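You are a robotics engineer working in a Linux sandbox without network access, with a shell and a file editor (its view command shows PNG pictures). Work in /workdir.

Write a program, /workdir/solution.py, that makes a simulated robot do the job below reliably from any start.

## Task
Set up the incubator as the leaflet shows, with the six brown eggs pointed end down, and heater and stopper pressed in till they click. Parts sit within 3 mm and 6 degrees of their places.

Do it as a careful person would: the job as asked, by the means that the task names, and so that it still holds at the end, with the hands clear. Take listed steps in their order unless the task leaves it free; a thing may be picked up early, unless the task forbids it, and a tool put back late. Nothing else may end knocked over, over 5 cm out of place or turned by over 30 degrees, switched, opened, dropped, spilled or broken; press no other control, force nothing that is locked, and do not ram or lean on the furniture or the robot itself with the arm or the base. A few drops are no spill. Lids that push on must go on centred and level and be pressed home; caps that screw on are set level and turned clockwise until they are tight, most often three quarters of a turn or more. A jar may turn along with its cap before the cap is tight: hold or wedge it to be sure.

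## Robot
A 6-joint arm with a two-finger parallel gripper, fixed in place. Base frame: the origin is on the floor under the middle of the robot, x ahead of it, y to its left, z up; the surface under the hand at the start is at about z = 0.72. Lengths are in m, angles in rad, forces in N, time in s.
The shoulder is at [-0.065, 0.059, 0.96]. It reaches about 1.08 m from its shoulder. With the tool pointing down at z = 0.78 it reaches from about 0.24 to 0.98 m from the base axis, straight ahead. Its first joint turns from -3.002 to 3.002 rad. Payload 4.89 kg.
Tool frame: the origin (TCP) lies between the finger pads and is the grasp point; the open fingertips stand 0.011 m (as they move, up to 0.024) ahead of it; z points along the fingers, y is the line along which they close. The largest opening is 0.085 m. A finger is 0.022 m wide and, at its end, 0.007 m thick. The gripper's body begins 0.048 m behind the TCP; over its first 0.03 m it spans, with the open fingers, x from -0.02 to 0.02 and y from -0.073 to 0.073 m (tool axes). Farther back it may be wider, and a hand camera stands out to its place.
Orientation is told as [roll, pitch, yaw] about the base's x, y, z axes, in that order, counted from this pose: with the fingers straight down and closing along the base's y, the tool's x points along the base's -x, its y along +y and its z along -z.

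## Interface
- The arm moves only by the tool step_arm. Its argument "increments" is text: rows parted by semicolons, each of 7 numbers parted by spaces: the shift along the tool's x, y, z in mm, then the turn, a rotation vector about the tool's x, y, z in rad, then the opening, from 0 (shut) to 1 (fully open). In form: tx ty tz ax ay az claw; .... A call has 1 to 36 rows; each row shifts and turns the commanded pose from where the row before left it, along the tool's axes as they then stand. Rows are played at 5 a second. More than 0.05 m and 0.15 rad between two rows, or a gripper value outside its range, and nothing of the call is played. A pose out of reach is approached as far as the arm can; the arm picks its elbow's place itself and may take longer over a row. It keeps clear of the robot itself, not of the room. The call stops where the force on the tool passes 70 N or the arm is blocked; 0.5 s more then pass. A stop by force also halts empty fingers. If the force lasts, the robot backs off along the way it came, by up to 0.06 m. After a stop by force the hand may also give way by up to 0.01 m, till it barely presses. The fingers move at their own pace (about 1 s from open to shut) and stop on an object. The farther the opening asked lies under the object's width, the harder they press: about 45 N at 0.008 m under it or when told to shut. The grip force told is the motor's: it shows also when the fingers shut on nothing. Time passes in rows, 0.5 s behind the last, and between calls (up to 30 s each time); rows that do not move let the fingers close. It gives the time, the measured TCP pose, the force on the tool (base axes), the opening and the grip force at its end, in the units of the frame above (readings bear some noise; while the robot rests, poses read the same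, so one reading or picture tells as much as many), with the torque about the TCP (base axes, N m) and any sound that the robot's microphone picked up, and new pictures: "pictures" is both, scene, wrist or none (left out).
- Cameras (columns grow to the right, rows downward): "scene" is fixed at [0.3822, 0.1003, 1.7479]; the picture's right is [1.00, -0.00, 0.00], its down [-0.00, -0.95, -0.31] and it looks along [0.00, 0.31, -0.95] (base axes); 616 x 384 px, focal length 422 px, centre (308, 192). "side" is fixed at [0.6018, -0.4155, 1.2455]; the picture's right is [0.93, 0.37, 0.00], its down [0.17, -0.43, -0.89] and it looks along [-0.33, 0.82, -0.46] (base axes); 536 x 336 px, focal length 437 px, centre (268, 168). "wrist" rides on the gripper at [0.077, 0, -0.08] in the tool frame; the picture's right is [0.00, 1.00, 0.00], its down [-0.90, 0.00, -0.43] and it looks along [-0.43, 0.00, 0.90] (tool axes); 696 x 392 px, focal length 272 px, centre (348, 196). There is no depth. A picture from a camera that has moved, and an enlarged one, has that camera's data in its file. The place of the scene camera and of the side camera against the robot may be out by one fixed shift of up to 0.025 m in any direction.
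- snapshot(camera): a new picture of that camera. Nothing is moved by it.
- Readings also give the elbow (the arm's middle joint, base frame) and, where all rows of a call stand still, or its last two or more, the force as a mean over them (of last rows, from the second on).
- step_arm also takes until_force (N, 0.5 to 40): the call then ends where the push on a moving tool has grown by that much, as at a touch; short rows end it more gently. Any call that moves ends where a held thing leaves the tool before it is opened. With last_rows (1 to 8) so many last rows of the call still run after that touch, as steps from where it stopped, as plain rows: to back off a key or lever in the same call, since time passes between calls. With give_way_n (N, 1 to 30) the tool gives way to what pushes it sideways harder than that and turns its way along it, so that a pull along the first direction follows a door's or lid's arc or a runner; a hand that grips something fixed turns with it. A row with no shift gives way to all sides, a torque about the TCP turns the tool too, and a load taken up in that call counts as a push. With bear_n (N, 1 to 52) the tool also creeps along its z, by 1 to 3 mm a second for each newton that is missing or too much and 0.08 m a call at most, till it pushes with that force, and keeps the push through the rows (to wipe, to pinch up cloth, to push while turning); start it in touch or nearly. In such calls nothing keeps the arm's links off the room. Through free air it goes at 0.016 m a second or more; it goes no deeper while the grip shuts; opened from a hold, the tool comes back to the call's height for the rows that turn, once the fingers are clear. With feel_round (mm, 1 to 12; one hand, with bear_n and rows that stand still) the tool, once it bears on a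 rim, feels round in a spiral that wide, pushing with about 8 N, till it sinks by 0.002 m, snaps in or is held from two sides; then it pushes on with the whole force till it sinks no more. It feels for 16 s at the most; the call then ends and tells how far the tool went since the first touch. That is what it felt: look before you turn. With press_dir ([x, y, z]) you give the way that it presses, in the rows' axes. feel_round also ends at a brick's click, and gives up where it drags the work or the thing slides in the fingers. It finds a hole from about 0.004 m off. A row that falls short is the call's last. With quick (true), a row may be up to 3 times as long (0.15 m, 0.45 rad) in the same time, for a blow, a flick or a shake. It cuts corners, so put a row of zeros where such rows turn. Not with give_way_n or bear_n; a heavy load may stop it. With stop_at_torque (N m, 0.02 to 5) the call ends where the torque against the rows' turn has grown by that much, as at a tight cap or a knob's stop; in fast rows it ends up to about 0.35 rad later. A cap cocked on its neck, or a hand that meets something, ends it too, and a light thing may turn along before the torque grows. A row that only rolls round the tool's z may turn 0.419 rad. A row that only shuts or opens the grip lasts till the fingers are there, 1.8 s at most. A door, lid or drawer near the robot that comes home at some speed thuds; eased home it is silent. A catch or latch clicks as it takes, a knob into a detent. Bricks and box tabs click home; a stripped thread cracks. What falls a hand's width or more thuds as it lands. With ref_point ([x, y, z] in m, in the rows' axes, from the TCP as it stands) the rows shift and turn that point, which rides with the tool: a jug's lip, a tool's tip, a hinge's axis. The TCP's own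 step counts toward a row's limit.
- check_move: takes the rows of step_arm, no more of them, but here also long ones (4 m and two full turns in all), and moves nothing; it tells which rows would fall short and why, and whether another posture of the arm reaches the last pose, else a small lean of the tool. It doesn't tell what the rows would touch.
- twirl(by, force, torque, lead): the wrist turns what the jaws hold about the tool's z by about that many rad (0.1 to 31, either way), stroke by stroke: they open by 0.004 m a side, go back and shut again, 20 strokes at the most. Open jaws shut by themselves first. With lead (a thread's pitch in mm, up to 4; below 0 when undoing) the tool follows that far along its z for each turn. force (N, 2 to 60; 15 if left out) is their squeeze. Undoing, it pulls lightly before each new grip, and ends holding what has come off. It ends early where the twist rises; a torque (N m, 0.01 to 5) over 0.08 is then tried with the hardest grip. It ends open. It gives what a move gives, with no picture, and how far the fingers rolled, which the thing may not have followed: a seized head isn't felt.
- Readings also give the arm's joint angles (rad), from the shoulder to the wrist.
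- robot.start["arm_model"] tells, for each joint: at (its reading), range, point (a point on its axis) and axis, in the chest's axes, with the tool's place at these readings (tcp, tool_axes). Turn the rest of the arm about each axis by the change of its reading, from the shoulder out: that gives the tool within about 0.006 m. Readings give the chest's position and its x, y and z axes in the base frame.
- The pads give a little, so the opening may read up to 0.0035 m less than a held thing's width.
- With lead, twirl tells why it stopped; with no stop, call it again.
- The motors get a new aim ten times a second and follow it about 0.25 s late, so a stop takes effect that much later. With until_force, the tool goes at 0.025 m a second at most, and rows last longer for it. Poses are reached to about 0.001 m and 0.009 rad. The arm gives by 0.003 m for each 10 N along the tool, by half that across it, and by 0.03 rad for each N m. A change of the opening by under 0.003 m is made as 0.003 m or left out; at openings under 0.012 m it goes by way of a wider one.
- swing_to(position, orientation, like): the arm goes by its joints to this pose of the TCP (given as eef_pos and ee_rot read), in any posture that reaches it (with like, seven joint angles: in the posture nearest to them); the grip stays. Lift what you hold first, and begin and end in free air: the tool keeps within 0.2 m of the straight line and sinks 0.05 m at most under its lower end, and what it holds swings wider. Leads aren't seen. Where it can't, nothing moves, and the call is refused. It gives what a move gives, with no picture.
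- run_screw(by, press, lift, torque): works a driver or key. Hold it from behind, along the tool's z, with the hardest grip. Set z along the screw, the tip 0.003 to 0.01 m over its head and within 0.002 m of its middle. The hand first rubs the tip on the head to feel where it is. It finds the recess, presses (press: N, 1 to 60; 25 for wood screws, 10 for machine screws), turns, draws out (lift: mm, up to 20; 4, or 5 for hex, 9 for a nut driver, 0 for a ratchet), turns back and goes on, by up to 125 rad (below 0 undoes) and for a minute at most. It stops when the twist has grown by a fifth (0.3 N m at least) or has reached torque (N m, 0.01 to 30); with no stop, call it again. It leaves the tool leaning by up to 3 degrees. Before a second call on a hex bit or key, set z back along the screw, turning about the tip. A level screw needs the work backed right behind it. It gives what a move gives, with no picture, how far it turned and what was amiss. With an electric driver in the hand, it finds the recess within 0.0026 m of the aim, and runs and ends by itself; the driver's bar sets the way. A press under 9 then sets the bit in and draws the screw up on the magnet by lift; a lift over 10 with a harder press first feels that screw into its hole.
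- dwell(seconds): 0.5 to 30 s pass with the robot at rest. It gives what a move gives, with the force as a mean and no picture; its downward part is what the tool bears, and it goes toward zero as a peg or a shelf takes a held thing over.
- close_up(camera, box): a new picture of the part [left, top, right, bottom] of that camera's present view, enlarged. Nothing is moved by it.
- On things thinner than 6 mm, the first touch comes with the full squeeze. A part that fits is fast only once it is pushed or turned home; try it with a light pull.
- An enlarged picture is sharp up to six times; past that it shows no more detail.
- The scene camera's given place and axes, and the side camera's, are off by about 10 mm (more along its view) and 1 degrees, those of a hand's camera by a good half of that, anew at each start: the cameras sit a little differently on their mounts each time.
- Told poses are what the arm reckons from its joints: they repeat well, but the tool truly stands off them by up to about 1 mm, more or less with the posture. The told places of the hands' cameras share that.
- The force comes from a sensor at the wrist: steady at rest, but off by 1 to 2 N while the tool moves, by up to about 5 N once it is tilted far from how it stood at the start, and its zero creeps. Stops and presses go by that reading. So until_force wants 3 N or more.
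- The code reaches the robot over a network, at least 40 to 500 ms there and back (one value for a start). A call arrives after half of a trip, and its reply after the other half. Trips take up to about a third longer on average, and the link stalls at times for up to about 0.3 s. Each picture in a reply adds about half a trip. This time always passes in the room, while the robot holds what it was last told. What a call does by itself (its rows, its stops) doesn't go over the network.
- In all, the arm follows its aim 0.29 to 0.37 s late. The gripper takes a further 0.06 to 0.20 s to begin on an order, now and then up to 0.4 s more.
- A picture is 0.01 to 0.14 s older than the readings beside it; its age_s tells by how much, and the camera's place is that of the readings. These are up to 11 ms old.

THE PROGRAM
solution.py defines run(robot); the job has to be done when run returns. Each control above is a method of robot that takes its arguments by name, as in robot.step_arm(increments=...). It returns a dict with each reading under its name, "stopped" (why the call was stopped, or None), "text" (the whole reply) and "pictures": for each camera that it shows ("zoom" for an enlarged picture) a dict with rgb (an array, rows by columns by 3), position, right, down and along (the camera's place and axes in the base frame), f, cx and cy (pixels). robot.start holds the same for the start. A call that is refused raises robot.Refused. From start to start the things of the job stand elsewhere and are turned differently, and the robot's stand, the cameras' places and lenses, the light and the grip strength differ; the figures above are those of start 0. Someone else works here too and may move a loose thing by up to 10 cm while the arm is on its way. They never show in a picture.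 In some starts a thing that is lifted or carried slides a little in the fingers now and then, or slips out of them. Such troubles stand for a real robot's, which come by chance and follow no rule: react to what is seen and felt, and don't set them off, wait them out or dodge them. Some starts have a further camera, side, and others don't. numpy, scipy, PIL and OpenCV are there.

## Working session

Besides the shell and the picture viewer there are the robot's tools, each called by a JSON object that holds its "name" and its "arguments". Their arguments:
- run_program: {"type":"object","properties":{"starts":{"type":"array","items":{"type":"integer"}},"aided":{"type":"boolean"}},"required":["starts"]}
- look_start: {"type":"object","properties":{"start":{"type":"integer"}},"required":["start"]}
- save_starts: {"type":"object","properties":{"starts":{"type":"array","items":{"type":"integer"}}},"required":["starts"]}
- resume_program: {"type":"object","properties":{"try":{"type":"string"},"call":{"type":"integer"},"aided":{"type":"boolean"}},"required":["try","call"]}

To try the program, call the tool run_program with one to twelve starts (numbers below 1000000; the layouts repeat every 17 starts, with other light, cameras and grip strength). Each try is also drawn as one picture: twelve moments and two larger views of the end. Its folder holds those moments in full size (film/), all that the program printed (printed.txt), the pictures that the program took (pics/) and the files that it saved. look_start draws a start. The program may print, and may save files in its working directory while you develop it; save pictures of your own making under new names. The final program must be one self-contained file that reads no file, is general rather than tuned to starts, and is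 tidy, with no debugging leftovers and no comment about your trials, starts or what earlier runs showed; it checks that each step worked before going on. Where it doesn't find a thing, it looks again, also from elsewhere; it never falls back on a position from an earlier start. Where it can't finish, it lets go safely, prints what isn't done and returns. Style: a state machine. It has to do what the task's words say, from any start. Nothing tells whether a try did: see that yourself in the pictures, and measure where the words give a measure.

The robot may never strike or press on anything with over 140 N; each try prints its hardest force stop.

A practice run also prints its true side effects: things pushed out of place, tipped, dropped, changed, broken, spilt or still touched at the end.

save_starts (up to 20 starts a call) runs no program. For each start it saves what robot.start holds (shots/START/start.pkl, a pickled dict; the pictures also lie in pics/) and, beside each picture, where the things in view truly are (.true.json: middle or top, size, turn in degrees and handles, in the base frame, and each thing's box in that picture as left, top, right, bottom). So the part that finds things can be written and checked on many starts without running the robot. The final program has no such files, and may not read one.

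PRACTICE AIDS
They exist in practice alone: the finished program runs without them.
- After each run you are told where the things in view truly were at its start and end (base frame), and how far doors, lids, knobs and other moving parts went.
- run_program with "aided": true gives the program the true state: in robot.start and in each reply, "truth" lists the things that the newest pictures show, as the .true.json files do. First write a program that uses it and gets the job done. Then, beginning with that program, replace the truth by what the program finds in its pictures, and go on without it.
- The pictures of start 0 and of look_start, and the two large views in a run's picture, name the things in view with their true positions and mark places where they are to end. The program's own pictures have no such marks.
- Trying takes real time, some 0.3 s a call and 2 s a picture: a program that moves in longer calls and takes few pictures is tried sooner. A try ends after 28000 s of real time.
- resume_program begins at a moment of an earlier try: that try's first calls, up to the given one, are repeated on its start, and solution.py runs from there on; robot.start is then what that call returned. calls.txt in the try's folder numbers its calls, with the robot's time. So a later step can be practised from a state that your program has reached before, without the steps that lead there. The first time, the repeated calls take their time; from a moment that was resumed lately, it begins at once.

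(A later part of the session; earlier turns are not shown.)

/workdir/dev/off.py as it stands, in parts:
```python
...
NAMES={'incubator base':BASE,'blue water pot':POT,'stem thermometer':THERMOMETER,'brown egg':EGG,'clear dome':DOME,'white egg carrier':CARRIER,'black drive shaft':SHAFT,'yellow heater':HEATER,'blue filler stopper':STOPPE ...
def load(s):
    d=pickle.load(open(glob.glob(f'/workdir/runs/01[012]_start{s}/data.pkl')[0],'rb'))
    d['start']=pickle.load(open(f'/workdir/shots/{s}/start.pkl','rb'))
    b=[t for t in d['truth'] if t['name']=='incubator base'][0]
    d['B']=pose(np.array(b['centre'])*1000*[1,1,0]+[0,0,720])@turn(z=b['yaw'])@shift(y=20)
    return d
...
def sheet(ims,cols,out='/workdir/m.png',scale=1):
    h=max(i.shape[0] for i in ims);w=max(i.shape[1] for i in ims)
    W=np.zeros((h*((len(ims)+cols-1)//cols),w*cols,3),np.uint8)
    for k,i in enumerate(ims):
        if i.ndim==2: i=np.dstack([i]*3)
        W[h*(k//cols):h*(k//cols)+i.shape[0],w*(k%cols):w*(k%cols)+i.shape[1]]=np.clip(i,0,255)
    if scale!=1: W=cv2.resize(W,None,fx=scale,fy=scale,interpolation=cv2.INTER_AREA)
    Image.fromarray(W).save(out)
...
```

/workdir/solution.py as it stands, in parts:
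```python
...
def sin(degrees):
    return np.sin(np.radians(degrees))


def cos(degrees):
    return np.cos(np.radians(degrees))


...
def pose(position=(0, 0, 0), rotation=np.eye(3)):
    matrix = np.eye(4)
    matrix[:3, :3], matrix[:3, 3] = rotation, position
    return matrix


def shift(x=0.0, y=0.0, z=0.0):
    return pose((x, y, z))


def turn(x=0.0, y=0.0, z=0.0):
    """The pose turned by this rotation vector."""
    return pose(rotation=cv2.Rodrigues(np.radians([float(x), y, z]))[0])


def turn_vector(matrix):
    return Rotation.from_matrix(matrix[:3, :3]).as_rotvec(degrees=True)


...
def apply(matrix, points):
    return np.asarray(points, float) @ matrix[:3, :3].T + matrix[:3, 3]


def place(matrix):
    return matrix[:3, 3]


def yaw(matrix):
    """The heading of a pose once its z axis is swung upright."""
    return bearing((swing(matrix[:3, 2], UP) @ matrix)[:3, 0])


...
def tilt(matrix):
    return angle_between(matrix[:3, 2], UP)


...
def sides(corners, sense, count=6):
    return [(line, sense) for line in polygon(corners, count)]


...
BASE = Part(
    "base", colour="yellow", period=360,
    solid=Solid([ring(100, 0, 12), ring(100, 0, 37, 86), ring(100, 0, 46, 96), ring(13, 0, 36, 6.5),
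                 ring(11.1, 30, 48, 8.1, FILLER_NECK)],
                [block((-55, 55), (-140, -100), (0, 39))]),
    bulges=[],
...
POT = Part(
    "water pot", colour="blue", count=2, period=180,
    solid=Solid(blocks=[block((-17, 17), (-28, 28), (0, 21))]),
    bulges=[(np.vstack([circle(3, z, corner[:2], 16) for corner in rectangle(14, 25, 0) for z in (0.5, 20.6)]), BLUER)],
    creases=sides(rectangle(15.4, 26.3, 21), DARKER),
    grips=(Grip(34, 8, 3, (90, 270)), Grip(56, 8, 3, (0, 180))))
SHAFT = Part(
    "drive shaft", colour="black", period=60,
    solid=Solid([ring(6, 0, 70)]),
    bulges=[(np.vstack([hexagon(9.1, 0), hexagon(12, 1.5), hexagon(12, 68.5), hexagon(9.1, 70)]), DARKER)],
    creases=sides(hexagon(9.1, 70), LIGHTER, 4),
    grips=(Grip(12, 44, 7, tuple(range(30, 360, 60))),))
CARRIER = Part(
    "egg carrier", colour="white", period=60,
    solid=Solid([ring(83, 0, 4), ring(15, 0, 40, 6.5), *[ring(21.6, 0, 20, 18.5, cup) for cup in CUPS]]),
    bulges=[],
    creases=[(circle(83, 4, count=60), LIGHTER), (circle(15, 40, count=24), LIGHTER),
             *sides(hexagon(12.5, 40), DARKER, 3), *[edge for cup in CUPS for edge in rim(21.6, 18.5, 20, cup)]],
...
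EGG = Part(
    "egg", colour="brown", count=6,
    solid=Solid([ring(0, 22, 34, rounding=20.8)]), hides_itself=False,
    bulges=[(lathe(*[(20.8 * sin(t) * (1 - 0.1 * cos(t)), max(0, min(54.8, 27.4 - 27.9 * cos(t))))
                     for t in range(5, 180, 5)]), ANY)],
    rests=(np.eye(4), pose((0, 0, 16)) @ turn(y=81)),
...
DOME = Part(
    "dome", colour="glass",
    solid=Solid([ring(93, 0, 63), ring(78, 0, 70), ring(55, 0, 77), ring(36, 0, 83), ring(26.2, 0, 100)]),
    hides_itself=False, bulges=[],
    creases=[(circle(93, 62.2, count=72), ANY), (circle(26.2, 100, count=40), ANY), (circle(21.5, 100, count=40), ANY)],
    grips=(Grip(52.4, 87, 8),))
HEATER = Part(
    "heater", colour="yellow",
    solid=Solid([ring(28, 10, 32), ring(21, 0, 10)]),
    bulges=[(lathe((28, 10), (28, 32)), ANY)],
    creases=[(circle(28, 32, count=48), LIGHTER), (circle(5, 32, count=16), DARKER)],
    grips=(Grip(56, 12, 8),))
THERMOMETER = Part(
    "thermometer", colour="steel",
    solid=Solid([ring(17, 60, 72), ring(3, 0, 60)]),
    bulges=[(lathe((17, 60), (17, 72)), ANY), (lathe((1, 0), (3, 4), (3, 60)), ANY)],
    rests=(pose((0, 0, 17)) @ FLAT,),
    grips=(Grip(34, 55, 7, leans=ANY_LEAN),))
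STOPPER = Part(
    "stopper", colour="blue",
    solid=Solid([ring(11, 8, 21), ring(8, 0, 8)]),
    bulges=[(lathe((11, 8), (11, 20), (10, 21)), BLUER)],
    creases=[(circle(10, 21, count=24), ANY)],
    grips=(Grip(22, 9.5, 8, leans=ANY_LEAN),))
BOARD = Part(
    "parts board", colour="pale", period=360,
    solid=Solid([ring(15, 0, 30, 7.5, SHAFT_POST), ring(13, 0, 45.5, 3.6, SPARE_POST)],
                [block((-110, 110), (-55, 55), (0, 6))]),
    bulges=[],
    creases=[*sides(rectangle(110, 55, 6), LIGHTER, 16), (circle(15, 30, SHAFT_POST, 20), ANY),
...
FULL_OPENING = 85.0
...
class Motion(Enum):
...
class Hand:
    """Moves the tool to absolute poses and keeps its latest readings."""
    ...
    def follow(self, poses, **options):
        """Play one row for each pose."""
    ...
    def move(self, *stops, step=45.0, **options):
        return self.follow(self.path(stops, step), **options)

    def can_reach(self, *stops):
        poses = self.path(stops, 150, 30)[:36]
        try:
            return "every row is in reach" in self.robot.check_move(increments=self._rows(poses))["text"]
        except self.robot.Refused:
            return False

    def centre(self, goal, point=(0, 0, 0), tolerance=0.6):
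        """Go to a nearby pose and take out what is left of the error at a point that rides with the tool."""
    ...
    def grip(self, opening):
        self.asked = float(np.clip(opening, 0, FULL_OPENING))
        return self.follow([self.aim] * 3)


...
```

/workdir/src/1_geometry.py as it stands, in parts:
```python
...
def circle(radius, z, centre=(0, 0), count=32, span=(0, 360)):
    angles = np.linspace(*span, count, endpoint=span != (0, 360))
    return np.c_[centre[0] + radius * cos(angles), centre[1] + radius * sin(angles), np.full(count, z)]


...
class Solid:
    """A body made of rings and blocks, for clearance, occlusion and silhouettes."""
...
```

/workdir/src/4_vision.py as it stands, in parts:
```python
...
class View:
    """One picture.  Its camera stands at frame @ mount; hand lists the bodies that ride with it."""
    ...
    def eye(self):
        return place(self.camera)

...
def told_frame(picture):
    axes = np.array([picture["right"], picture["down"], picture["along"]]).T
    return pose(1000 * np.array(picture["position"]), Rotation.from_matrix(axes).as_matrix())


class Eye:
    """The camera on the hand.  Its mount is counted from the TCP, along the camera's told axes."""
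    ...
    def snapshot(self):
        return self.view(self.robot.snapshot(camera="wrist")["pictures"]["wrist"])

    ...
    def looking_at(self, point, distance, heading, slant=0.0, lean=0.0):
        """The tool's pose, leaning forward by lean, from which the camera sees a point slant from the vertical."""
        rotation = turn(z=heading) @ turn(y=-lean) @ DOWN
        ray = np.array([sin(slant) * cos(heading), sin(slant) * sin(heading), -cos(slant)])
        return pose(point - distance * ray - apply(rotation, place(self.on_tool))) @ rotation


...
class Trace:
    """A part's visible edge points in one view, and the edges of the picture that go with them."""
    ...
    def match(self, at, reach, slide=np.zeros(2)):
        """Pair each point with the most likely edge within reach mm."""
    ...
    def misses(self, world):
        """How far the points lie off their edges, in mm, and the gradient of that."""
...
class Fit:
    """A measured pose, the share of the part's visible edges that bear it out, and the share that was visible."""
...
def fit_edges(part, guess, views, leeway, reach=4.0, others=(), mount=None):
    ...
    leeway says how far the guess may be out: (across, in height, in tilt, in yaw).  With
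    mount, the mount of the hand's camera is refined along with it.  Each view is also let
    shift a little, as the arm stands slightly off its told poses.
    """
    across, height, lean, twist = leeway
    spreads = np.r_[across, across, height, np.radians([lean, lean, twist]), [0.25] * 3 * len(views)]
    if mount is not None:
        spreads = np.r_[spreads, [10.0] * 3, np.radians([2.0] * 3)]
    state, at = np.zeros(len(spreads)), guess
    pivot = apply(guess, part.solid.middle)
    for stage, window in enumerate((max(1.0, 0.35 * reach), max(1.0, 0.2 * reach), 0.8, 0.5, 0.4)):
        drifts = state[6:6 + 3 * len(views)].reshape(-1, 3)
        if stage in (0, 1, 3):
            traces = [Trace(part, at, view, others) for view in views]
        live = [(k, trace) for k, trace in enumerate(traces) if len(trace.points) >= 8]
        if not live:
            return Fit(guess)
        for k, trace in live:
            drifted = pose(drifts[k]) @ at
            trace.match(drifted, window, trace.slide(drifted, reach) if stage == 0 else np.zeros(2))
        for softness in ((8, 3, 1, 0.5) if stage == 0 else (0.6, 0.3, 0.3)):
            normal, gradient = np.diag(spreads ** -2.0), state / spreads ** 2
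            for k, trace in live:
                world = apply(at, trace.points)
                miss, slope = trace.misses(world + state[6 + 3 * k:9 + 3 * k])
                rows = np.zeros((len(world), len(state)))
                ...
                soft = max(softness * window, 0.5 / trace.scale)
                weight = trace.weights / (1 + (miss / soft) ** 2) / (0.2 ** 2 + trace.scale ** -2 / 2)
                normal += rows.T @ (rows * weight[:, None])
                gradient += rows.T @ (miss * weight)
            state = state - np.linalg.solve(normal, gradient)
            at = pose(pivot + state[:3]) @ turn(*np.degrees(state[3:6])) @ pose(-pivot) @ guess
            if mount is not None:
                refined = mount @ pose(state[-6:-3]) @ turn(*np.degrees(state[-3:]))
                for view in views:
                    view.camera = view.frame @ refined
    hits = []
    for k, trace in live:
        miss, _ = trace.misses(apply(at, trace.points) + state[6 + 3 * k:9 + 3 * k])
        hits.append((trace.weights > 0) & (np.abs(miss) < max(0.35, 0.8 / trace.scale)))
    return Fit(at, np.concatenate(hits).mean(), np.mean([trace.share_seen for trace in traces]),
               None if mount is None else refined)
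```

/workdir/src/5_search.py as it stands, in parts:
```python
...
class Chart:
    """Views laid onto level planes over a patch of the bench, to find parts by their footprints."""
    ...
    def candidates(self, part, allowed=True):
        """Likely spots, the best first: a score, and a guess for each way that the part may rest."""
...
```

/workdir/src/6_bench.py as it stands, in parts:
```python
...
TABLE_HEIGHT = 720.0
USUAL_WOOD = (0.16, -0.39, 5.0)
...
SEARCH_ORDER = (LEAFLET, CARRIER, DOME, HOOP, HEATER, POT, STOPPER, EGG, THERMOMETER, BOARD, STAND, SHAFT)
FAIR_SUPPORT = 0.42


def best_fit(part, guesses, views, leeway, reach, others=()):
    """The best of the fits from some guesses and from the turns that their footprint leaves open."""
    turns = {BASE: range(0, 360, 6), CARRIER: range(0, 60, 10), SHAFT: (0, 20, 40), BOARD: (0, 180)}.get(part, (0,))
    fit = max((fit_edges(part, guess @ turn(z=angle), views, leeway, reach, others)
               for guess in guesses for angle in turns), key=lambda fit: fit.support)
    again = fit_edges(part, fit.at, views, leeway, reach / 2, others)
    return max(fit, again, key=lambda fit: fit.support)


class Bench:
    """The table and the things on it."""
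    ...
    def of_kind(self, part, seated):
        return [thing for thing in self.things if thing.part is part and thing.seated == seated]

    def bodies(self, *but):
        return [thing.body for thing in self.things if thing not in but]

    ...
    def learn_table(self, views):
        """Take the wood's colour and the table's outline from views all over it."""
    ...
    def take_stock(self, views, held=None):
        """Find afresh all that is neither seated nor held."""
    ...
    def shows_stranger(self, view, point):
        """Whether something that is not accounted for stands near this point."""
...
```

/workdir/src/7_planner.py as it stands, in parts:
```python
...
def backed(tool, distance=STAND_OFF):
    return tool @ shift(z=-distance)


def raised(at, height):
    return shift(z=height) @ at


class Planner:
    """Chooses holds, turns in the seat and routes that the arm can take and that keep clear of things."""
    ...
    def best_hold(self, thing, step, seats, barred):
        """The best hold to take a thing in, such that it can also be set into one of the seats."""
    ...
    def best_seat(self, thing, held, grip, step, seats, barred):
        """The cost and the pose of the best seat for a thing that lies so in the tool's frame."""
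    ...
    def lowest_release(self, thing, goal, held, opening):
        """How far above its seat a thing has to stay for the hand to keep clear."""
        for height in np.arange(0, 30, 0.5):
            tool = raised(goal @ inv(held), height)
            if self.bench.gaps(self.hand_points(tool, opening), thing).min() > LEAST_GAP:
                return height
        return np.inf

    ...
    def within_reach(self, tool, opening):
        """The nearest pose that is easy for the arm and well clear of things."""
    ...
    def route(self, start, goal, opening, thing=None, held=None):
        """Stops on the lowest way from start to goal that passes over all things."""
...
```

```bash
cd /workdir && python3 - <<'E'
import pickle
st=pickle.load(open('shots/0/start.pkl','rb')); print(st['arm_model']['range']); print([k for k in st])
E
cat > src/8_job.py <<'E'


# ------------------------------------------------------------------- the state machine

class State(Enum):
    FIND_BASE = auto()
    CALIBRATE = auto()
    SURVEY = auto()
    CHOOSE = auto()
    INSPECT = auto()
    GRASP = auto()
    SET_ASIDE = auto()
    CARRY = auto()
    INSERT = auto()
    RELEASE = auto()
    PRESS = auto()
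    VERIFY = auto()
    RECOVER = auto()
    FINISH = auto()
    DONE = auto()


class Trouble(Exception):
    """A move did not go as planned."""


class GiveUp(Exception):
    """The job cannot be finished."""


GOOD_SUPPORT = 0.5
MOST_TRIES = 8


class Job:
    """One method for each state; each returns the state that follows."""

    def __init__(self, robot):
        self.robot = robot
        self.hand = Hand(robot)
        self.eye = Eye(robot, self.hand)
        self.bench = self.planner = None
        self.tries = Counter()
        self.barred = []            # tool poses that have failed for the part in work
        self.step = self.thing = self.hold = self.goal = None
        self.held = None            # the thing's pose in the tool's frame while it is held
        self.views = []

    def run(self):
        state = State.FIND_BASE
        while state is not State.DONE:
            try:
                state = getattr(self, state.name.lower())()
            except (Trouble, self.robot.Refused) as trouble:
                print(f"{state.name.lower()}: {trouble}")
                self.count("troubles", 40)
                state = State.RECOVER

    def count(self, what, most):
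        """Count a try and return how many went before it."""
        self.tries[what] += 1
        if self.tries[what] > most:
            raise GiveUp(f"too many tries ({what})")
        return self.tries[what] - 1

    # moving

    def go(self, *stops, **options):
        motion = self.hand.move(*stops, **options)
        if motion is not Motion.ARRIVED:
            raise Trouble(f"a move ended early ({motion.name.lower()})")

    def travel(self, goal):
        carried = self.thing if self.held is not None else None
        opening = max(self.hand.asked, self.hand.opening)
        self.go(*self.planner.route(self.hand.aim, goal, opening, carried, self.held))

    def look_from(self, point, distance, heading=None, slant=0.0, lean=0.0):
        heading = self.hand.arm.heading(point) if heading is None else heading
        if self.held is None:
            self.hand.asked = FULL_OPENING
        self.travel(self.planner.within_reach(self.eye.looking_at(point, distance, heading, slant, lean), FULL_OPENING))

    def close_up(self, part, at, margin=10.0):
        corners = apply(at, part.solid.corners)
        return self.eye.close_up(np.vstack([corners + offset for offset in margin * np.vstack([np.eye(3), -np.eye(3)])]))

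    def free_seats(self):
        host = self.bench.of_kind(self.step.host, seated=True)[0]
        taken = self.bench.of_kind(self.step.part, seated=True)
        return [host.at @ seat for seat in self.step.seats
                if all(norm(place(host.at @ seat) - place(thing.at)) > 15 for thing in taken)]

    # finding the way about

    def find_base(self):
        """Take the likeliest yellow ring in the cameras' views, go there and make sure of it."""
        attempt = self.count("base", 6)
        if attempt:
            heading = self.hand.arm.heading(place(self.hand.pose)) + (35 if attempt % 4 in (1, 0) else -35) * attempt
            self.go(self.eye.looking_at(np.array([550 * cos(heading), 550 * sin(heading), TABLE_HEIGHT]), 430, heading))
        scene = self.robot.snapshot(camera="scene")["pictures"]["scene"]
        table = shift(z=TABLE_HEIGHT)
        finds = [find for view in (View(scene, told_frame(scene)), self.eye.snapshot())
                 for find in islice(Chart([view], table, (-300, 1050), (-800, 1000), USUAL_WOOD).candidates(BASE), 1)]
        if not finds:
            return State.FIND_BASE
        self.set_base(max(finds, key=lambda find: find[0])[1][0])
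        self.look_from(self.bench.base.middle, 330)
        view = self.eye.snapshot()
        chart = Chart([view], self.bench.frame, (-250, 250), (-250, 250), USUAL_WOOD)
        for _, guesses in islice(chart.candidates(BASE), 2):
            fit = best_fit(BASE, guesses, [view], (15, 15, 0.5, 5), 12)
            if fit.support > FAIR_SUPPORT:
                self.set_base(pose((*place(fit.at)[:2], TABLE_HEIGHT)) @ turn(z=yaw(fit.at)))
                return State.CALIBRATE
        return State.FIND_BASE

    def set_base(self, at):
        self.bench = Bench(at)
        self.planner = Planner(self.hand.arm, self.bench)

    def calibrate(self):
        """Measure the base and the camera's true mount together, from four sides."""
        guess = self.bench.base.at
        middle, views = apply(guess, (0, -15, 30)), []
        for swivel, slant, lean in ((0, 12, 0), (0, 38, 22), (70, -8, -18), (-70, -8, -18)):
            self.look_from(middle, 300, self.hand.arm.heading(middle) + swivel, slant, lean)
            views.append(self.close_up(BASE, guess))
        fits = []
        for along in (0, -7, 7, -14, 14):
            fit = Fit(guess, mount=self.eye.mount @ shift(z=along))
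            for reach in (28, 3):
                fit = fit_edges(BASE, fit.at, views, (20, 8, 0.2, 10), reach, mount=fit.mount)
            fits.append(fit)
        fit = max(fits, key=lambda fit: fit.support)
        if fit.support < 0.75:
            return State.FIND_BASE
        self.eye.mount = fit.mount
        self.set_base(fit.at)
        return State.SURVEY

    def survey(self):
        """Look over the whole table, each time from other places, and take stock."""
        across = (-50, 10, -100)[self.count("surveys", 25) % 3]
        spots = [apply(self.bench.frame, (along, across, 0)) for along in (170, -30, -230, -430)]
        views = []
        for spot in sorted(spots, key=lambda spot: norm(spot - min(spots[0], spots[-1], key=self.distance))):
            self.look_from(spot, 360, yaw(self.bench.frame))
            views.append(self.eye.snapshot())
        if self.bench.outline is None:
            self.bench.learn_table(views)
        self.bench.take_stock(views, self.thing if self.held is not None else None)
        return State.CHOOSE if self.held is None else State.CARRY

    def distance(self, point):
        return norm(point - place(self.hand.pose))

    def choose(self):
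        """The leaflet's first step that is not done, and a loose part for it."""
        self.step = next((step for step in STEPS if len(self.bench.of_kind(step.part, True)) < step.part.count), None)
        if self.step is None:
            return State.FINISH
        part = self.step.part
        self.count(f"{part.name} {len(self.bench.of_kind(part, True)) + 1}", MOST_TRIES)
        loose = self.bench.of_kind(part, seated=False)
        if not loose:
            return State.SURVEY
        self.thing = min(loose, key=lambda thing: (self.tries[thing], tilt(thing.at) < 45, self.distance(thing.middle)))
        self.tries[self.thing] += 1
        return State.INSPECT

    # taking a part

    def inspect(self):
        """Measure the part from above and choose how to take it."""
        thing, part = self.thing, self.thing.part
        self.look_from(thing.middle, 170 + part.solid.radius, slant=-6)
        whole = self.eye.snapshot()
        if self.bench.shows_stranger(whole, thing.middle):
            print(f"something has changed near the {part.name}")
            if self.tries[thing] == 1 and not self.count(("stranger", part, self.tries["seated"]), 99):
                return State.SURVEY
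        self.views = [self.close_up(part, thing.at), whole]
        fit = self.bench.measure(thing, self.views)
        if fit.support < GOOD_SUPPORT:
            print(f"the {part.name} is not where it was")
            return State.SURVEY
        thing.at = fit.at
        self.hold = self.planner.best_hold(thing, self.step, self.free_seats(), self.barred)
        if self.hold is None:
            raise GiveUp(f"no way to take the {part.name}")
        return State.GRASP

    def grasp(self):
        """Go in, look once more, close the fingers and lift."""
        thing, hold, hand = self.thing, self.hold, self.hand
        tool = thing.at @ hold.tool
        if not hand.can_reach(backed(tool), tool, raised(tool, 50)):
            self.barred.append(tool)
            return State.INSPECT
        hand.asked = hold.opening
        self.travel(backed(tool))
        self.views = [self.views[0], self.close_up(thing.part, thing.at)]
        fit = self.bench.measure(thing, self.views)
        if fit.support < GOOD_SUPPORT:
            print(f"the {thing.part.name} is not where it was")
            return State.SURVEY
        wanted, thing.at = tool, fit.at
        tool = thing.at @ hold.tool @ turn(z=0)
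        self.go(backed(tool, 32), step=12)
        if hand.move(tool, step=5, until_force=6) is not Motion.ARRIVED:
            self.barred.append(tool)
            raise Trouble(f"the fingers met something at the {thing.part.name}")
        hand.centre(tool)
        hand.grip(hold.grip.width - hold.grip.squeeze)
        if hand.squeeze < 5 or abs(hand.opening - hold.grip.width + 1.5) > 3.5:
            raise Trouble(f"the fingers did not close on the {thing.part.name}")
        self.held = inv(hand.pose) @ thing.at
        self.held = shift(y=-apply(self.held, (0, 0, hold.grip.height))[1]) @ self.held
        self.measure_held()
        self.go(raised(hand.aim, 30), step=6)
        return State.CARRY

    def measure_held(self, view=None):
        """See how the part lies in the fingers now."""
        part, at = self.thing.part, self.hand.pose @ self.held
        view = view or self.close_up(part, at, margin=6)
        fit = best_fit(part, [at], [view], (2, 2, 3, 3), 5, turns=(0,))
        if fit.support > GOOD_SUPPORT:
            self.held = inv(self.hand.pose) @ fit.at
        return fit

    # setting it in

    def carry(self):
        thing, step = self.thing, self.step
        _, self.goal = self.planner.best_seat(thing, self.held, self.hold.grip, step, self.free_seats(), self.barred)
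        if self.goal is None:
            raise GiveUp(f"no way to set the {thing.part.name} in")
        tool = self.goal @ inv(self.held)
        if not self.hand.can_reach(raised(tool, step.depth + 40), tool):
            self.barred.append(tool)
            return State.CARRY
        self.travel(raised(tool, step.depth + HOVER + 8))
        return State.INSERT

    def insert(self):
        """Line the part up with its seat by sight and lower it in by touch."""
        step, hand = self.step, self.hand
        host = self.bench.of_kind(step.host, seated=True)[0]
        for nudge in ((0, 0), (0, 0), (1.2, 0), (-0.6, 1), (-0.6, -1)):
            self.measure_held()
            view = self.eye.snapshot()
            view.hand.append((step.part.solid, hand.pose @ self.held))
            fit = fit_edges(host.part, host.at, [view], (2, 0.2, 0.05, 0.5), 3, self.bench.bodies(host, self.thing))
            goal = shift(*nudge) @ (fit.at @ inv(host.at) if fit.support > GOOD_SUPPORT else np.eye(4)) @ self.goal
            tool = goal @ inv(self.held)
            stop = self.planner.lowest_release(self.thing, goal, self.held, self.hold.grip.width + 8)
            hand.centre(raised(tool, step.depth + 3), place(self.held))
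            error = place(hand.aim) - place(raised(tool, step.depth + 3))
            tool = pose(error) @ tool
            end = stop or -1.0
            rows = [*np.arange(step.depth + 2, step.depth - 3, -1.0), *np.arange(step.depth - 4, end + 3, -3.0),
                    *np.arange(end + 3, end - 0.1, -1.0)]
            motion = hand.follow([raised(tool, height) for height in rows], until_force=8)
            if motion in (Motion.LOST, Motion.SHORT):
                raise Trouble(f"a move ended early ({motion.name.lower()})")
            height = (hand.pose @ self.held)[2, 3] - goal[2, 3]
            print(f"lowered to {height:.1f}, stop {stop}, {motion.name}, {hand.force}")
            if step.clicks and height < step.depth - 0.5:
                hand.follow([hand.aim] * 10, bear_n=45, press_dir=list(-hand.aim[2, :3]))
                print("pressed to", (hand.pose @ self.held)[2, 3] - goal[2, 3], hand.force, hand.clicks)
                hand.move(raised(hand.aim, 0), step=3)
                return State.RELEASE
            if height < stop + 1.5:
                return State.RELEASE
            self.go(raised(tool, step.depth + HOVER), step=5)
        raise Trouble(f"the {step.part.name} does not go in")

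    def release(self):
        hand = self.hand
        self.thing.at, self.held = hand.pose @ self.held, None
        hand.grip(self.hold.grip.width + 8)
        self.go(backed(hand.aim), step=8)
        return State.VERIFY

    def verify(self):
        """See from two places that the part sits in its seat."""
        thing, part = self.thing, self.thing.part
        views = [self.close_up(part, self.goal)]
        self.look_from(thing.middle, 170 + part.solid.radius, slant=-6)
        views.append(self.close_up(part, self.goal))
        fit = best_fit(part, [self.goal], views, (3, 3, 3, 3), 5, self.bench.bodies(thing), turns=(0,))
        error = inv(self.goal) @ fit.at
        print(f"{part.name} sits {place(error).round(1)} off, tilt {tilt(error):.1f} yaw {yaw(error):.1f}, support {fit.support:.2f}")
        thing.at, thing.seated = fit.at if fit.support > GOOD_SUPPORT else self.goal, True
        self.barred = []
        self.tries["seated"] += 1
        return State.CHOOSE

    def recover(self):
        raise GiveUp("trouble")

    def finish(self):
        self.look_from(self.bench.base.middle, 380)
        return State.DONE


def run(robot):
    try:
        Job(robot).run()
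    except GiveUp as reason:
        print("gave up:", reason)
E
python3 - <<'E'
s=open('/workdir/src/6_bench.py').read()
s=s.replace('''def best_fit(part, guesses, views, leeway, reach, others=()):
    """The best of the fits from some guesses and from the turns that their footprint leaves open."""
    turns = {BASE: range(0, 360, 6), CARRIER: range(0, 60, 10), SHAFT: (0, 20, 40), BOARD: (0, 180)}.get(part, (0,))
''','''OPEN_TURNS = {BASE: range(0, 360, 6), CARRIER: range(0, 60, 10), SHAFT: (0, 20, 40), BOARD: (0, 180)}


def best_fit(part, guesses, views, leeway, reach, others=(), turns=None):
    """The best of the fits from some guesses and from the turns that a footprint leaves open."""
    turns = turns or OPEN_TURNS.get(part, (0,))
''').replace("FAIR_SUPPORT = 0.42\n\n\n","FAIR_SUPPORT = 0.42\n")
s+='''
    def measure(self, thing, views):
        """Fit a loose thing to some views of it."""
        part = thing.part
        leeway = (5, 3, 4, 5) if part.tips else (5, 0.5, 0.2, 5)
        return best_fit(part, [thing.at], views, leeway, 6, self.bodies(thing), turns=(0,))
'''
open('/workdir/src/6_bench.py','w').write(s)
s=open('/workdir/src/4_vision.py').read()
s=s.replace("""    state, at = np.zeros(len(spreads)), guess
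""","""        for view in views:
            view.camera = view.frame @ mount
    state, at = np.zeros(len(spreads)), guess
""").replace("            return Fit(guess)\n","            return Fit(guess, mount=mount)\n")
open('/workdir/src/4_vision.py','w').write(s)
E
cat > dev/hook.py <<'E'


# ---- dev only
import pickle as _pk, time as _tm, traceback as _tb
np.set_printoptions(precision=2,suppress=True,linewidth=200)
_LOG=[]; _VIEWS={}; _CUR={'state':'','t':0,'n':0,'truth':{}}
def _say(*a):
    open('log.txt','a').write(' '.join(str(x) for x in a)+'\n')
def _vkey(v):
    if not hasattr(v,'_k'):
        v._k=len(_VIEWS); _VIEWS[v._k]=dict(png=cv2.imencode('.png',v.rgb.astype(np.uint8))[1],f=v.focal,cx=v.centre[0]+.5,cy=v.centre[1]+.5,frame=v.frame)
    _VIEWS[v._k].update(camera=v.camera,hand=[(s.rings,s.blocks,a) for s,a in v.hand]); return v._k
_depth=[0]
def _wrapfit(fn,name):
    def g(part,guess,views,leeway,reach=4.0,others=(),**k):
        _depth[0]+=1
        try: f=fn(part,guess,views,leeway,reach,others,**k)
        finally: _depth[0]-=1
        if _depth[0]==0:
            g0=guess[0] if isinstance(guess,list) else guess
            _LOG.append(dict(state=_CUR['state'],part=part.name,guess=guess,views=[_vkey(v) for v in views],leeway=leeway,reach=reach,others=[(s.rings,s.blocks,a) for s,a in others],at=f.at,support=f.support,n=_CUR['n']))
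            if _CUR['state'] not in('survey',):
                _say(f'   fit#{len(_LOG)-1} {part.name} sup {f.support:.2f} seen {f.seen:.2f} at',apply(f.at,part.solid.middle),'moved',apply(f.at,part.solid.middle)-apply(g0,part.solid.middle),f'tilt {tilt(f.at):.1f} turned',turn_vector(f.at@inv(g0)))
        return f
    return g
fit_edges=_wrapfit(fit_edges,'fit'); best_fit=_wrapfit(best_fit,'best')
class _Spy:
    def __init__(s,r): s._r=r; s.start=r.start; s.Refused=r.Refused
    def __getattr__(s,name):
        def call(**k):
            r=getattr(s._r,name)(**k); _CUR['n']+=1
            if 'time' in r: _CUR['t']=r['time']
            if name=='step_arm':
                odd=[l for l in r['text'].split('\n') if not l.startswith(('time','eef_pos','ee_rot','force:','wrist_torque','gripper_width','finger_force','joint angles','elbow','chest','mean force'))]
                opts={a:b for a,b in k.items() if a!='increments'}
                if r['stopped'] or opts or any(w in r['text'] for w in('sound','click','thud','reach')): _say(f"   call{_CUR['n']} t{r['time']:.0f}",opts,'pos',1000*np.array(r['eef_pos']),'F',r['force'],f"w{1000*r['gripper_width']:.1f}/{r['finger_force']:.0f}",'|'.join(odd)[:400])
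            return r
        return call
def _states():
    for st in State:
        n=st.name.lower()
        if hasattr(Job,n):
            def mk(fn,n):
                def g(self):
                    _CUR['state']=n; _say(f"{n.upper()} call{_CUR['n']} t{_CUR['t']:.0f}",self.thing.part.name if self.thing else '',f'w{self.hand.opening:.1f}/{self.hand.squeeze:.0f}',(f'lean{self.hold.lean} o{self.hold.opening} g{self.hold.grip.width}/{self.hold.grip.depth}' if n=='grasp' else ''))
                    return fn(self)
                return g
            setattr(Job,n,mk(getattr(Job,n),n))
_states(); _run=run; _print=print
def print(*a): _print(*a); _say('  >>',*a)
def run(robot):
    try: _run(_Spy(robot))
    except Exception: print(_tb.format_exc())
    finally: _pk.dump((_LOG,_VIEWS),open('fits.pkl','wb'))
E
cat > mk.sh <<'E'
#!/bin/sh
# mk.sh [final]
cd /workdir; cat src/[0-9]*.py > solution.py; [ "$1" = final ] || cat dev/hook.py >> solution.py; python3 -m py_compile solution.py && wc -l solution.py
E
chmod +x mk.sh; ./mk.sh
```

```text
[[-2.96706, 2.96706], [-1.65806, 1.95477], [0.0, 0.0], [0.03491, 2.86234], [-1.15192, 4.76475], [-2.96706, 2.96706], [-3.05433, 3.05433]]
['stopped', 'text', 'time', 'eef_pos', 'ee_rot', 'force', 'wrist_torque', 'gripper_width', 'finger_force', 'joint angles', 'elbow', 'chest position', 'chest axes', 'pictures', 'arm_model']
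1512 solution.py
```

{"name": "run_program", "arguments": {"starts": [15]}}

```text
start 15: the program ran to its end; ended at 89 s after 60 calls; force stops 0; side effects: hatch pot1 is still touched; picture: runs/013_start15/film.png
truly, at the start (base frame, m): incubator base middle [0.415, 0.554, 0.744], turned -45.0 degrees; blue water pot middle [0.217, 0.47, 0.73], turned -122.0 degrees; blue water pot middle [0.308, 0.434, 0.73], turned 37.0 degrees; stem thermometer middle [0.562, 0.649, 0.737], turned 48.0 degrees; brown egg middle [0.368, 0.337, 0.747], turned -22.0 degrees; brown egg middle [0.484, 0.408, 0.755], turned -45.0 degrees; clear dome middle [0.325, 0.783, 0.77], turned -45.0 degrees; brown egg middle [0.531, 0.361, 0.755], turned -45.0 degrees; brown egg middle [0.499, 0.201, 0.747], turned 166.0 degrees; white egg carrier middle [0.648, 0.45, 0.74], turned -40.0 degrees; brown egg middle [0.628, 0.266, 0.747], turned 6.0 degrees; black drive shaft middle [0.285, 0.586, 0.761], turned -45.0 degrees; brown egg middle [0.424, 0.281, 0.747], turned -84.0 degrees; yellow heater middle [0.185, 0.605, 0.742], turned -121.0 degrees; blue filler stopper middle [0.227, 0.653, 0.736], turned 20.0 degrees; wooden egg stand middle [0.508, 0.338, 0.732], turned -45.0 degrees
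truly, at the end (base frame, m): incubator base middle [0.415, 0.554, 0.744], turned -45.0 degrees; blue water pot middle [0.461, 0.534, 0.758], turned 134.0 degrees; blue water pot middle [0.308, 0.434, 0.73], turned 37.0 degrees; stem thermometer middle [0.562, 0.649, 0.737], turned 48.0 degrees; brown egg middle [0.368, 0.337, 0.747], turned -22.0 degrees; brown egg middle [0.484, 0.408, 0.755], turned -45.0 degrees; clear dome middle [0.325, 0.783, 0.77], turned -45.0 degrees; brown egg middle [0.531, 0.361, 0.755], turned -45.0 degrees; brown egg middle [0.499, 0.201, 0.747], turned 166.0 degrees; white egg carrier middle [0.648, 0.45, 0.74], turned -40.0 degrees; brown egg middle [0.628, 0.266, 0.747], turned 6.0 degrees; black drive shaft middle [0.285, 0.586, 0.761], turned -45.0 degrees; brown egg middle [0.424, 0.281, 0.747], turned -84.0 degrees; yellow heater middle [0.185, 0.605, 0.742], turned -121.0 degrees; blue filler stopper middle [0.227, 0.653, 0.736], turned 20.0 degrees; wooden egg stand middle [0.508, 0.338, 0.732], turned -45.0 degrees
lowered to 4.9, stop 0.0, TOUCHED, [-0.2  0.3 -0.3]
lowered to 4.8, stop 0.0, TOUCHED, [0.2 0.7 0.5]
lowered to 5.0, stop 0.0, TOUCHED, [-0.5  1.2  0.9]
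lowered to 5.0, stop 0.0, TOUCHED, [0.3 0.4 1.2]
lowered to 5.1, stop 0.0, TOUCHED, [-0.2  1.   0.7]
insert: the water pot does not go in
gave up: trouble
```

```bash
cd /workdir && cat > dev/replay.py <<'E'
exec(open('/workdir/dev/off.py').read())
PARTS={p.name:p for p in [*NAMES.values(),HOOP,LEAFLET]}
def solid_of(r,b): return Solid(r,b)
class Run:
    def __init__(s,name):
        s.dir=sorted(glob.glob(f'/workdir/runs/*{name}'))[-1]; s.log,s.raw=pickle.load(open(s.dir+'/fits.pkl','rb'))
    def view(s,k):
        r=s.raw[k]; v=View(dict(r,rgb=cv2.imdecode(r['png'],1)),r['frame'],hand=[(solid_of(a,b),c) for a,b,c in r['hand']]); v.camera=r['camera']; return v
    def fit(s,i):
        f=dict(s.log[i]); f['views']=[s.view(k) for k in f['views']]; f['others']=[(solid_of(a,b),c) for a,b,c in f['others']]; f['part']=PARTS[f['part']]; return types.SimpleNamespace(**f)
def overlay(f,at=None,part=None):
    part=part or f.part; at=f.at if at is None else at; ims=[]
    for v in f.views:
        im=v.rgb.astype(np.uint8).copy(); t=Trace(part,at,v,f.others)
        if len(t.points):
            t.match(at,.5); miss,_=t.misses(apply(at,t.points)); ok=(t.weights>0)&(abs(miss)<max(.35,.8/t.scale))
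            for p,o in zip(t.pixels,ok): cv2.circle(im,(int(round(p[0]*16)),int(round(p[1]*16))),20,(0,255,0) if o else (255,0,0),-1,cv2.LINE_AA,4)
        ims.append(im)
    return ims
if __name__=='__main__' and len(sys.argv)>2 and sys.argv[0].endswith('replay.py'):
    r=Run(sys.argv[1]); ims=[im for i in sys.argv[2:] for im in overlay(r.fit(int(i)))]
    sheet(ims,2 if len(ims)<=4 else 3,scale=1 if len(ims)<=4 else .8)
E
cut -c1-230 runs/013_start15/log.txt
```

```text
FIND_BASE call0 t0  w85.3/0 
   fit#0 base sup 0.93 seen 0.77 at [404.56 557.24 741.28] moved [-18.94  -5.76  -2.72] tilt 0.0 turned [  0.02   0.04 -44.21]
CALIBRATE call4 t5  w85.3/0 
   fit#1 base sup 0.95 seen 0.99 at [415.12 553.47 743.37] moved [10.56 -3.78 -0.63] tilt 0.1 turned [-0.11  0.01 -0.68]
   fit#2 base sup 0.95 seen 0.99 at [415.12 553.47 743.37] moved [0.01 0.01 0.  ] tilt 0.1 turned [-0.03  0.01  0.01]
   fit#3 base sup 0.95 seen 0.99 at [415.11 553.46 743.39] moved [10.56 -3.79 -0.61] tilt 0.1 turned [-0.11  0.01 -0.68]
   fit#4 base sup 0.95 seen 0.99 at [415.12 553.47 743.37] moved [ 0.01  0.01 -0.01] tilt 0.1 turned [-0.03  0.01  0.01]
   fit#5 base sup 0.95 seen 0.99 at [415.12 553.47 743.36] moved [10.56 -3.78 -0.64] tilt 0.1 turned [-0.11  0.01 -0.68]
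   fit#6 base sup 0.95 seen 0.99 at [415.12 553.47 743.37] moved [0.   0.   0.02] tilt 0.1 turned [-0.03  0.01  0.01]
   fit#7 base sup 0.29 seen 0.99 at [413.76 553.77 736.02] moved [ 9.21 -3.48 -7.98] tilt 0.4 turned [-0.41  0.07 -0.97]
   fit#8 base sup 0.64 seen 0.98 at [415.27 553.78 739.78] moved [1.51 0.   3.76] tilt 0.7 turned [-0.21  0.3   0.41]
   fit#9 base sup 0.73 seen 0.98 at [413.94 553.08 744.71] moved [ 9.39 -4.17  0.71] tilt 0.1 turned [ 0.12 -0.02 -1.42]
   fit#10 base sup 0.95 seen 0.99 at [415.11 553.45 743.38] moved [ 1.17  0.37 -1.33] tilt 0.1 turned [-0.2   0.02  0.7 ]
SURVEY call12 t20  w85.3/0 
CHOOSE call20 t32  w85.3/0 
INSPECT call20 t32 water pot w85.3/0 
   fit#48 water pot sup 0.91 seen 0.70 at [216.28 469.05 730.08] moved [ 0.6  -2.12 -1.68] tilt 5.4 turned [  5.63 -10.83   1.53]
GRASP call23 t43 water pot w85.3/0 lean0 o70 g56/6.5
   fit#49 water pot sup 0.90 seen 0.82 at [216.62 469.61 729.74] moved [ 0.33  0.56 -0.34] tilt 0.3 turned [ 3.69 -4.4  -0.06]
   call28 t51 {'until_force': 6} pos [216.7 468.7 747.3] F [0.2, 0.4, 0.4] w70.4/0 joints allow a turn about the tool's z of: [2.967, -2.967]
   fit#50 water pot sup 0.96 seen 0.82 at [216.95 471.01 728.43] moved [ 0.38  1.37 -1.31] tilt 2.5 turned [ 0.52 -2.14 -1.55]
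CARRY call33 t57 water pot w56.1/17 
INSERT call35 t61 water pot w56.1/17 
   fit#51 water pot sup 0.97 seen 0.74 at [464.3  533.24 763.15] moved [ 0.33 -0.13 -0.07] tilt 1.4 turned [1.27 0.21 1.26]
   fit#52 base sup 0.97 seen 0.59 at [415.66 553.64 743.48] moved [0.54 0.17 0.1 ] tilt 0.1 turned [ 0.03  0.02 -0.  ]
   call39 t66 {'until_force': 8} pos [462.1 534.4 766. ] F [-0.2, 0.3, -0.3] w56.1/18 joints allow a turn about the tool's z of: [1.571, -4.538]|stopped in row 9: the force on the tool changed by as much as was asked; the commande
  >> lowered to 4.9, stop 0.0, TOUCHED, [-0.2  0.3 -0.3]
   fit#53 water pot sup 0.94 seen 0.74 at [463.71 534.15 755.35] moved [0.   0.02 0.18] tilt 0.9 turned [0.64 0.65 0.12]
   fit#54 base sup 0.96 seen 0.59 at [415.36 553.86 743.43] moved [0.24 0.39 0.05] tilt 0.1 turned [ 0.01  0.03 -0.02]
   call44 t71 {'until_force': 8} pos [462.  534.5 765.7] F [0.2, 0.7, 0.5] w56.1/18 joints allow a turn about the tool's z of: [1.571, -4.538]|stopped in row 9: the force on the tool changed by as much as was asked; the commanded 
  >> lowered to 4.8, stop 0.0, TOUCHED, [0.2 0.7 0.5]
   fit#55 water pot sup 0.95 seen 0.74 at [463.47 533.83 755.59] moved [-0.03  0.01  0.11] tilt 0.6 turned [0.37 0.62 0.08]
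   fit#56 base sup 0.96 seen 0.58 at [414.99 553.49 743.5 ] moved [-0.14  0.01  0.13] tilt 0.1 turned [ 0.02  0.03 -0.02]
   call49 t77 {'until_force': 8} pos [462.1 534.7 765.8] F [-0.5, 1.2, 0.9] w56.1/18 joints allow a turn about the tool's z of: [1.396, -4.538]|stopped in row 9: the force on the tool changed by as much as was asked; the commanded
  >> lowered to 5.0, stop 0.0, TOUCHED, [-0.5  1.2  0.9]
   fit#57 water pot sup 0.91 seen 0.75 at [464.49 533.68 755.17] moved [ 0.29 -0.21 -0.25] tilt 0.3 turned [0.36 0.07 0.37]
   fit#58 base sup 0.96 seen 0.58 at [415.39 553.54 743.5 ] moved [0.26 0.07 0.12] tilt 0.1 turned [ 0.02  0.04 -0.02]
   call54 t83 {'until_force': 8} pos [461.1 535.9 766. ] F [0.3, 0.4, 1.2] w56.1/18 joints allow a turn about the tool's z of: [1.396, -4.538]|stopped in row 9: the force on the tool changed by as much as was asked; the commanded 
  >> lowered to 5.0, stop 0.0, TOUCHED, [0.3 0.4 1.2]
   fit#59 water pot sup 0.92 seen 0.75 at [462.34 534.4  755.3 ] moved [0.03 0.   0.01] tilt 0.4 turned [ 0.13 -0.12  0.32]
   fit#60 base sup 0.97 seen 0.57 at [415.27 553.42 743.5 ] moved [ 0.15 -0.05  0.12] tilt 0.1 turned [ 0.02  0.03 -0.01]
   call59 t88 {'until_force': 8} pos [460.4 533.9 766.1] F [-0.2, 1.0, 0.7] w56.1/18 joints allow a turn about the tool's z of: [1.396, -4.538]|stopped in row 9: the force on the tool changed by as much as was asked; the commanded
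  >> lowered to 5.1, stop 0.0, TOUCHED, [-0.2  1.   0.7]
  >> insert: the water pot does not go in
RECOVER call60 t89 water pot w56.1/18 
  >> gave up: trouble
```

```bash
cd /workdir && python3 dev/replay.py 013_start15 49 50 52 54
```

```text
(no output)
```

View /workdir/m.png

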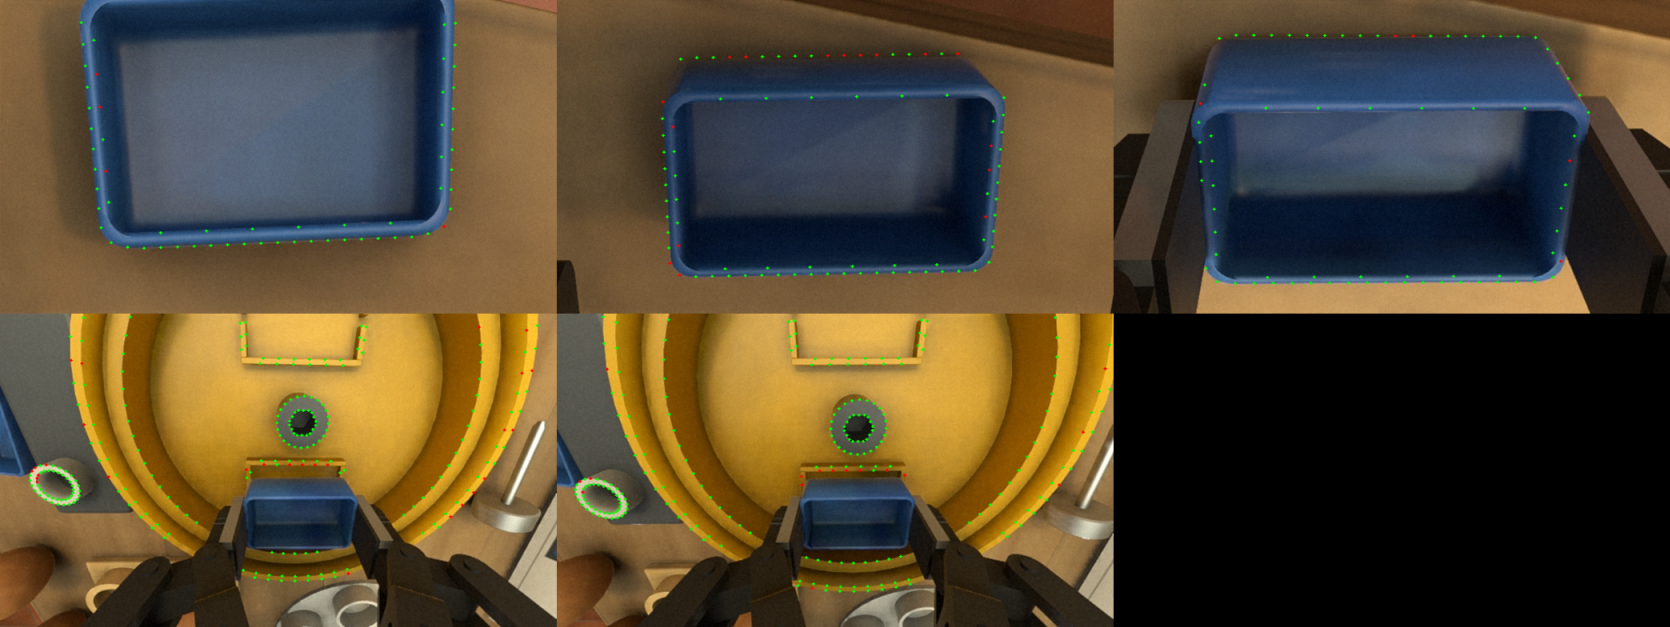

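```bash
cd /workdir && cat > dev/shoot.py <<'E'

def _choose(self):
    out={}
    for part in (POT,SHAFT,CARRIER,EGG,DOME,HEATER,THERMOMETER,STOPPER):
        th=min(self.bench.of_kind(part,False),key=lambda t:t.at[2,3]); vs=[]
        h=self.hand.arm.heading(th.middle)
        for sw,sl,le in ((0,-5,-15),(0,40,5),(100,45,15),(-100,45,15),(0,65,35),(50,62,32)):
            try: self.look_from(th.middle,130+1.2*part.solid.radius,h+sw,sl,le)
            except Trouble: self.go(raised(self.hand.aim,40)); continue
            vs.append(self.close_up(part,th.at,8))
        best_fit(part,[th.at],vs,(5,3,4,5),6,self.bench.bodies(th),turns=(0,))
    return State.DONE
Job.choose=_choose
E
./mk.sh; cat dev/shoot.py >> solution.py
```

```text
1512 solution.py
```

{"name": "run_program", "arguments": {"starts": [14,4], "aided": true}}

```text
start 14: the program ran to its end; ended at 262 s after 116 calls; force stops 0; side effects: none; picture: runs/014_start14/film.png
truly, at the start (base frame, m): incubator base middle [0.415, 0.483, 0.744], turned -45.0 degrees; blue water pot middle [0.157, 0.459, 0.73], turned 58.0 degrees; blue water pot middle [0.341, 0.301, 0.73], turned -75.0 degrees; stem thermometer middle [0.089, 0.538, 0.737], turned -144.0 degrees; brown egg middle [0.429, 0.202, 0.747], turned -131.0 degrees; brown egg middle [0.484, 0.337, 0.755], turned -45.0 degrees; clear dome middle [0.321, 0.703, 0.77], turned -48.0 degrees; brown egg middle [0.531, 0.291, 0.755], turned -45.0 degrees; brown egg middle [0.492, 0.151, 0.747], turned -74.0 degrees; white egg carrier middle [0.634, 0.396, 0.74], turned -43.0 degrees; brown egg middle [0.614, 0.202, 0.747], turned 147.0 degrees; black drive shaft middle [0.285, 0.516, 0.761], turned -45.0 degrees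; brown egg middle [0.484, 0.244, 0.755], turned -45.0 degrees; yellow heater middle [0.182, 0.583, 0.742], turned 3.0 degrees; blue filler stopper middle [0.26, 0.39, 0.73], turned -95.0 degrees; wooden egg stand middle [0.508, 0.267, 0.732], turned -45.0 degrees
truly, at the end (base frame, m): incubator base middle [0.415, 0.483, 0.744], turned -45.0 degrees; blue water pot middle [0.157, 0.459, 0.73], turned 58.0 degrees; blue water pot middle [0.341, 0.301, 0.73], turned -75.0 degrees; stem thermometer middle [0.089, 0.538, 0.737], turned -144.0 degrees; brown egg middle [0.429, 0.202, 0.747], turned -131.0 degrees; brown egg middle [0.484, 0.337, 0.755], turned -45.0 degrees; clear dome middle [0.321, 0.703, 0.77], turned -48.0 degrees; brown egg middle [0.531, 0.291, 0.755], turned -45.0 degrees; brown egg middle [0.492, 0.151, 0.747], turned -74.0 degrees; white egg carrier middle [0.634, 0.396, 0.74], turned -43.0 degrees; brown egg middle [0.614, 0.202, 0.747], turned 147.0 degrees; black drive shaft middle [0.285, 0.516, 0.761], turned -45.0 degrees; brown egg middle [0.484, 0.244, 0.755], turned -45.0 degrees; yellow heater middle [0.182, 0.583, 0.742], turned 3.0 degrees; blue filler stopper middle [0.26, 0.39, 0.73], turned -95.0 degrees; incubator parts board middle [0.205, 0.556, 0.743], turned -45.0 degrees

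start 4: the program ran to its end; ended at 277 s after 116 calls; force stops 0; side effects: none; picture: runs/014_start4/film.png
truly, at the start (base frame, m): incubator base middle [0.521, 0.448, 0.744], turned -45.0 degrees; blue water pot middle [0.348, 0.35, 0.73], turned 47.0 degrees; blue water pot middle [0.432, 0.302, 0.73], turned -50.0 degrees; stem thermometer middle [0.289, 0.503, 0.743], turned -143.0 degrees; brown egg middle [0.501, 0.182, 0.747], turned -70.0 degrees; brown egg middle [0.59, 0.302, 0.755], turned -45.0 degrees; clear dome middle [0.412, 0.655, 0.77], turned -45.0 degrees; brown egg middle [0.637, 0.255, 0.755], turned -45.0 degrees; brown egg middle [0.636, 0.091, 0.747], turned 49.0 degrees; white egg carrier middle [0.739, 0.357, 0.74], turned -45.0 degrees; brown egg middle [0.789, 0.226, 0.747], turned -159.0 degrees; black drive shaft middle [0.391, 0.48, 0.761], turned -45.0 degrees; brown egg middle [0.573, 0.128, 0.747], turned -158.0 degrees; yellow heater middle [0.255, 0.588, 0.742], turned 90.0 degrees; blue filler stopper middle [0.193, 0.511, 0.73], turned 24.0 degrees; wooden egg stand middle [0.614, 0.232, 0.732], turned -45.0 degrees
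truly, at the end (base frame, m): incubator base middle [0.521, 0.448, 0.744], turned -45.0 degrees; blue water pot middle [0.348, 0.35, 0.73], turned 47.0 degrees; blue water pot middle [0.432, 0.302, 0.73], turned -50.0 degrees; stem thermometer middle [0.289, 0.503, 0.743], turned -143.0 degrees; brown egg middle [0.501, 0.182, 0.747], turned -70.0 degrees; brown egg middle [0.59, 0.302, 0.755], turned -45.0 degrees; clear dome middle [0.412, 0.655, 0.77], turned -45.0 degrees; brown egg middle [0.637, 0.255, 0.755], turned -45.0 degrees; brown egg middle [0.636, 0.091, 0.747], turned 49.0 degrees; white egg carrier middle [0.739, 0.357, 0.74], turned -45.0 degrees; brown egg middle [0.789, 0.226, 0.747], turned -159.0 degrees; black drive shaft middle [0.391, 0.48, 0.761], turned -45.0 degrees; brown egg middle [0.573, 0.128, 0.747], turned -158.0 degrees; yellow heater middle [0.255, 0.588, 0.742], turned 90.0 degrees; blue filler stopper middle [0.193, 0.511, 0.73], turned 24.0 degrees; incubator parts board middle [0.311, 0.52, 0.743], turned -45.0 degrees
```

```bash
cd /workdir && grep -v 'base sup' runs/014_start14/log.txt | cut -c1-170; grep -v 'base sup' runs/014_start4/log.txt | cut -c1-170; cat > t.py <<'E'
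exec(open('dev/replay.py').read())
r=Run('014_start14'); n=len(r.log); ims=[]
for i in (n-8,n-3,n-1,n-2):
    o=overlay(r.fit(i)); ims+=[o[k][:,100:-100] for k in (0,1,2,len(o)-1)]
sheet(ims,4,scale=.95)
E
python3 t.py
```

```text
FIND_BASE call0 t0  w85.1/0 
CALIBRATE call4 t4  w85.1/0 
SURVEY call12 t20  w85.1/0 
FIND_BASE call0 t0  w85.2/0 
CALIBRATE call4 t5  w85.2/0 
SURVEY call12 t22  w85.2/0 
```

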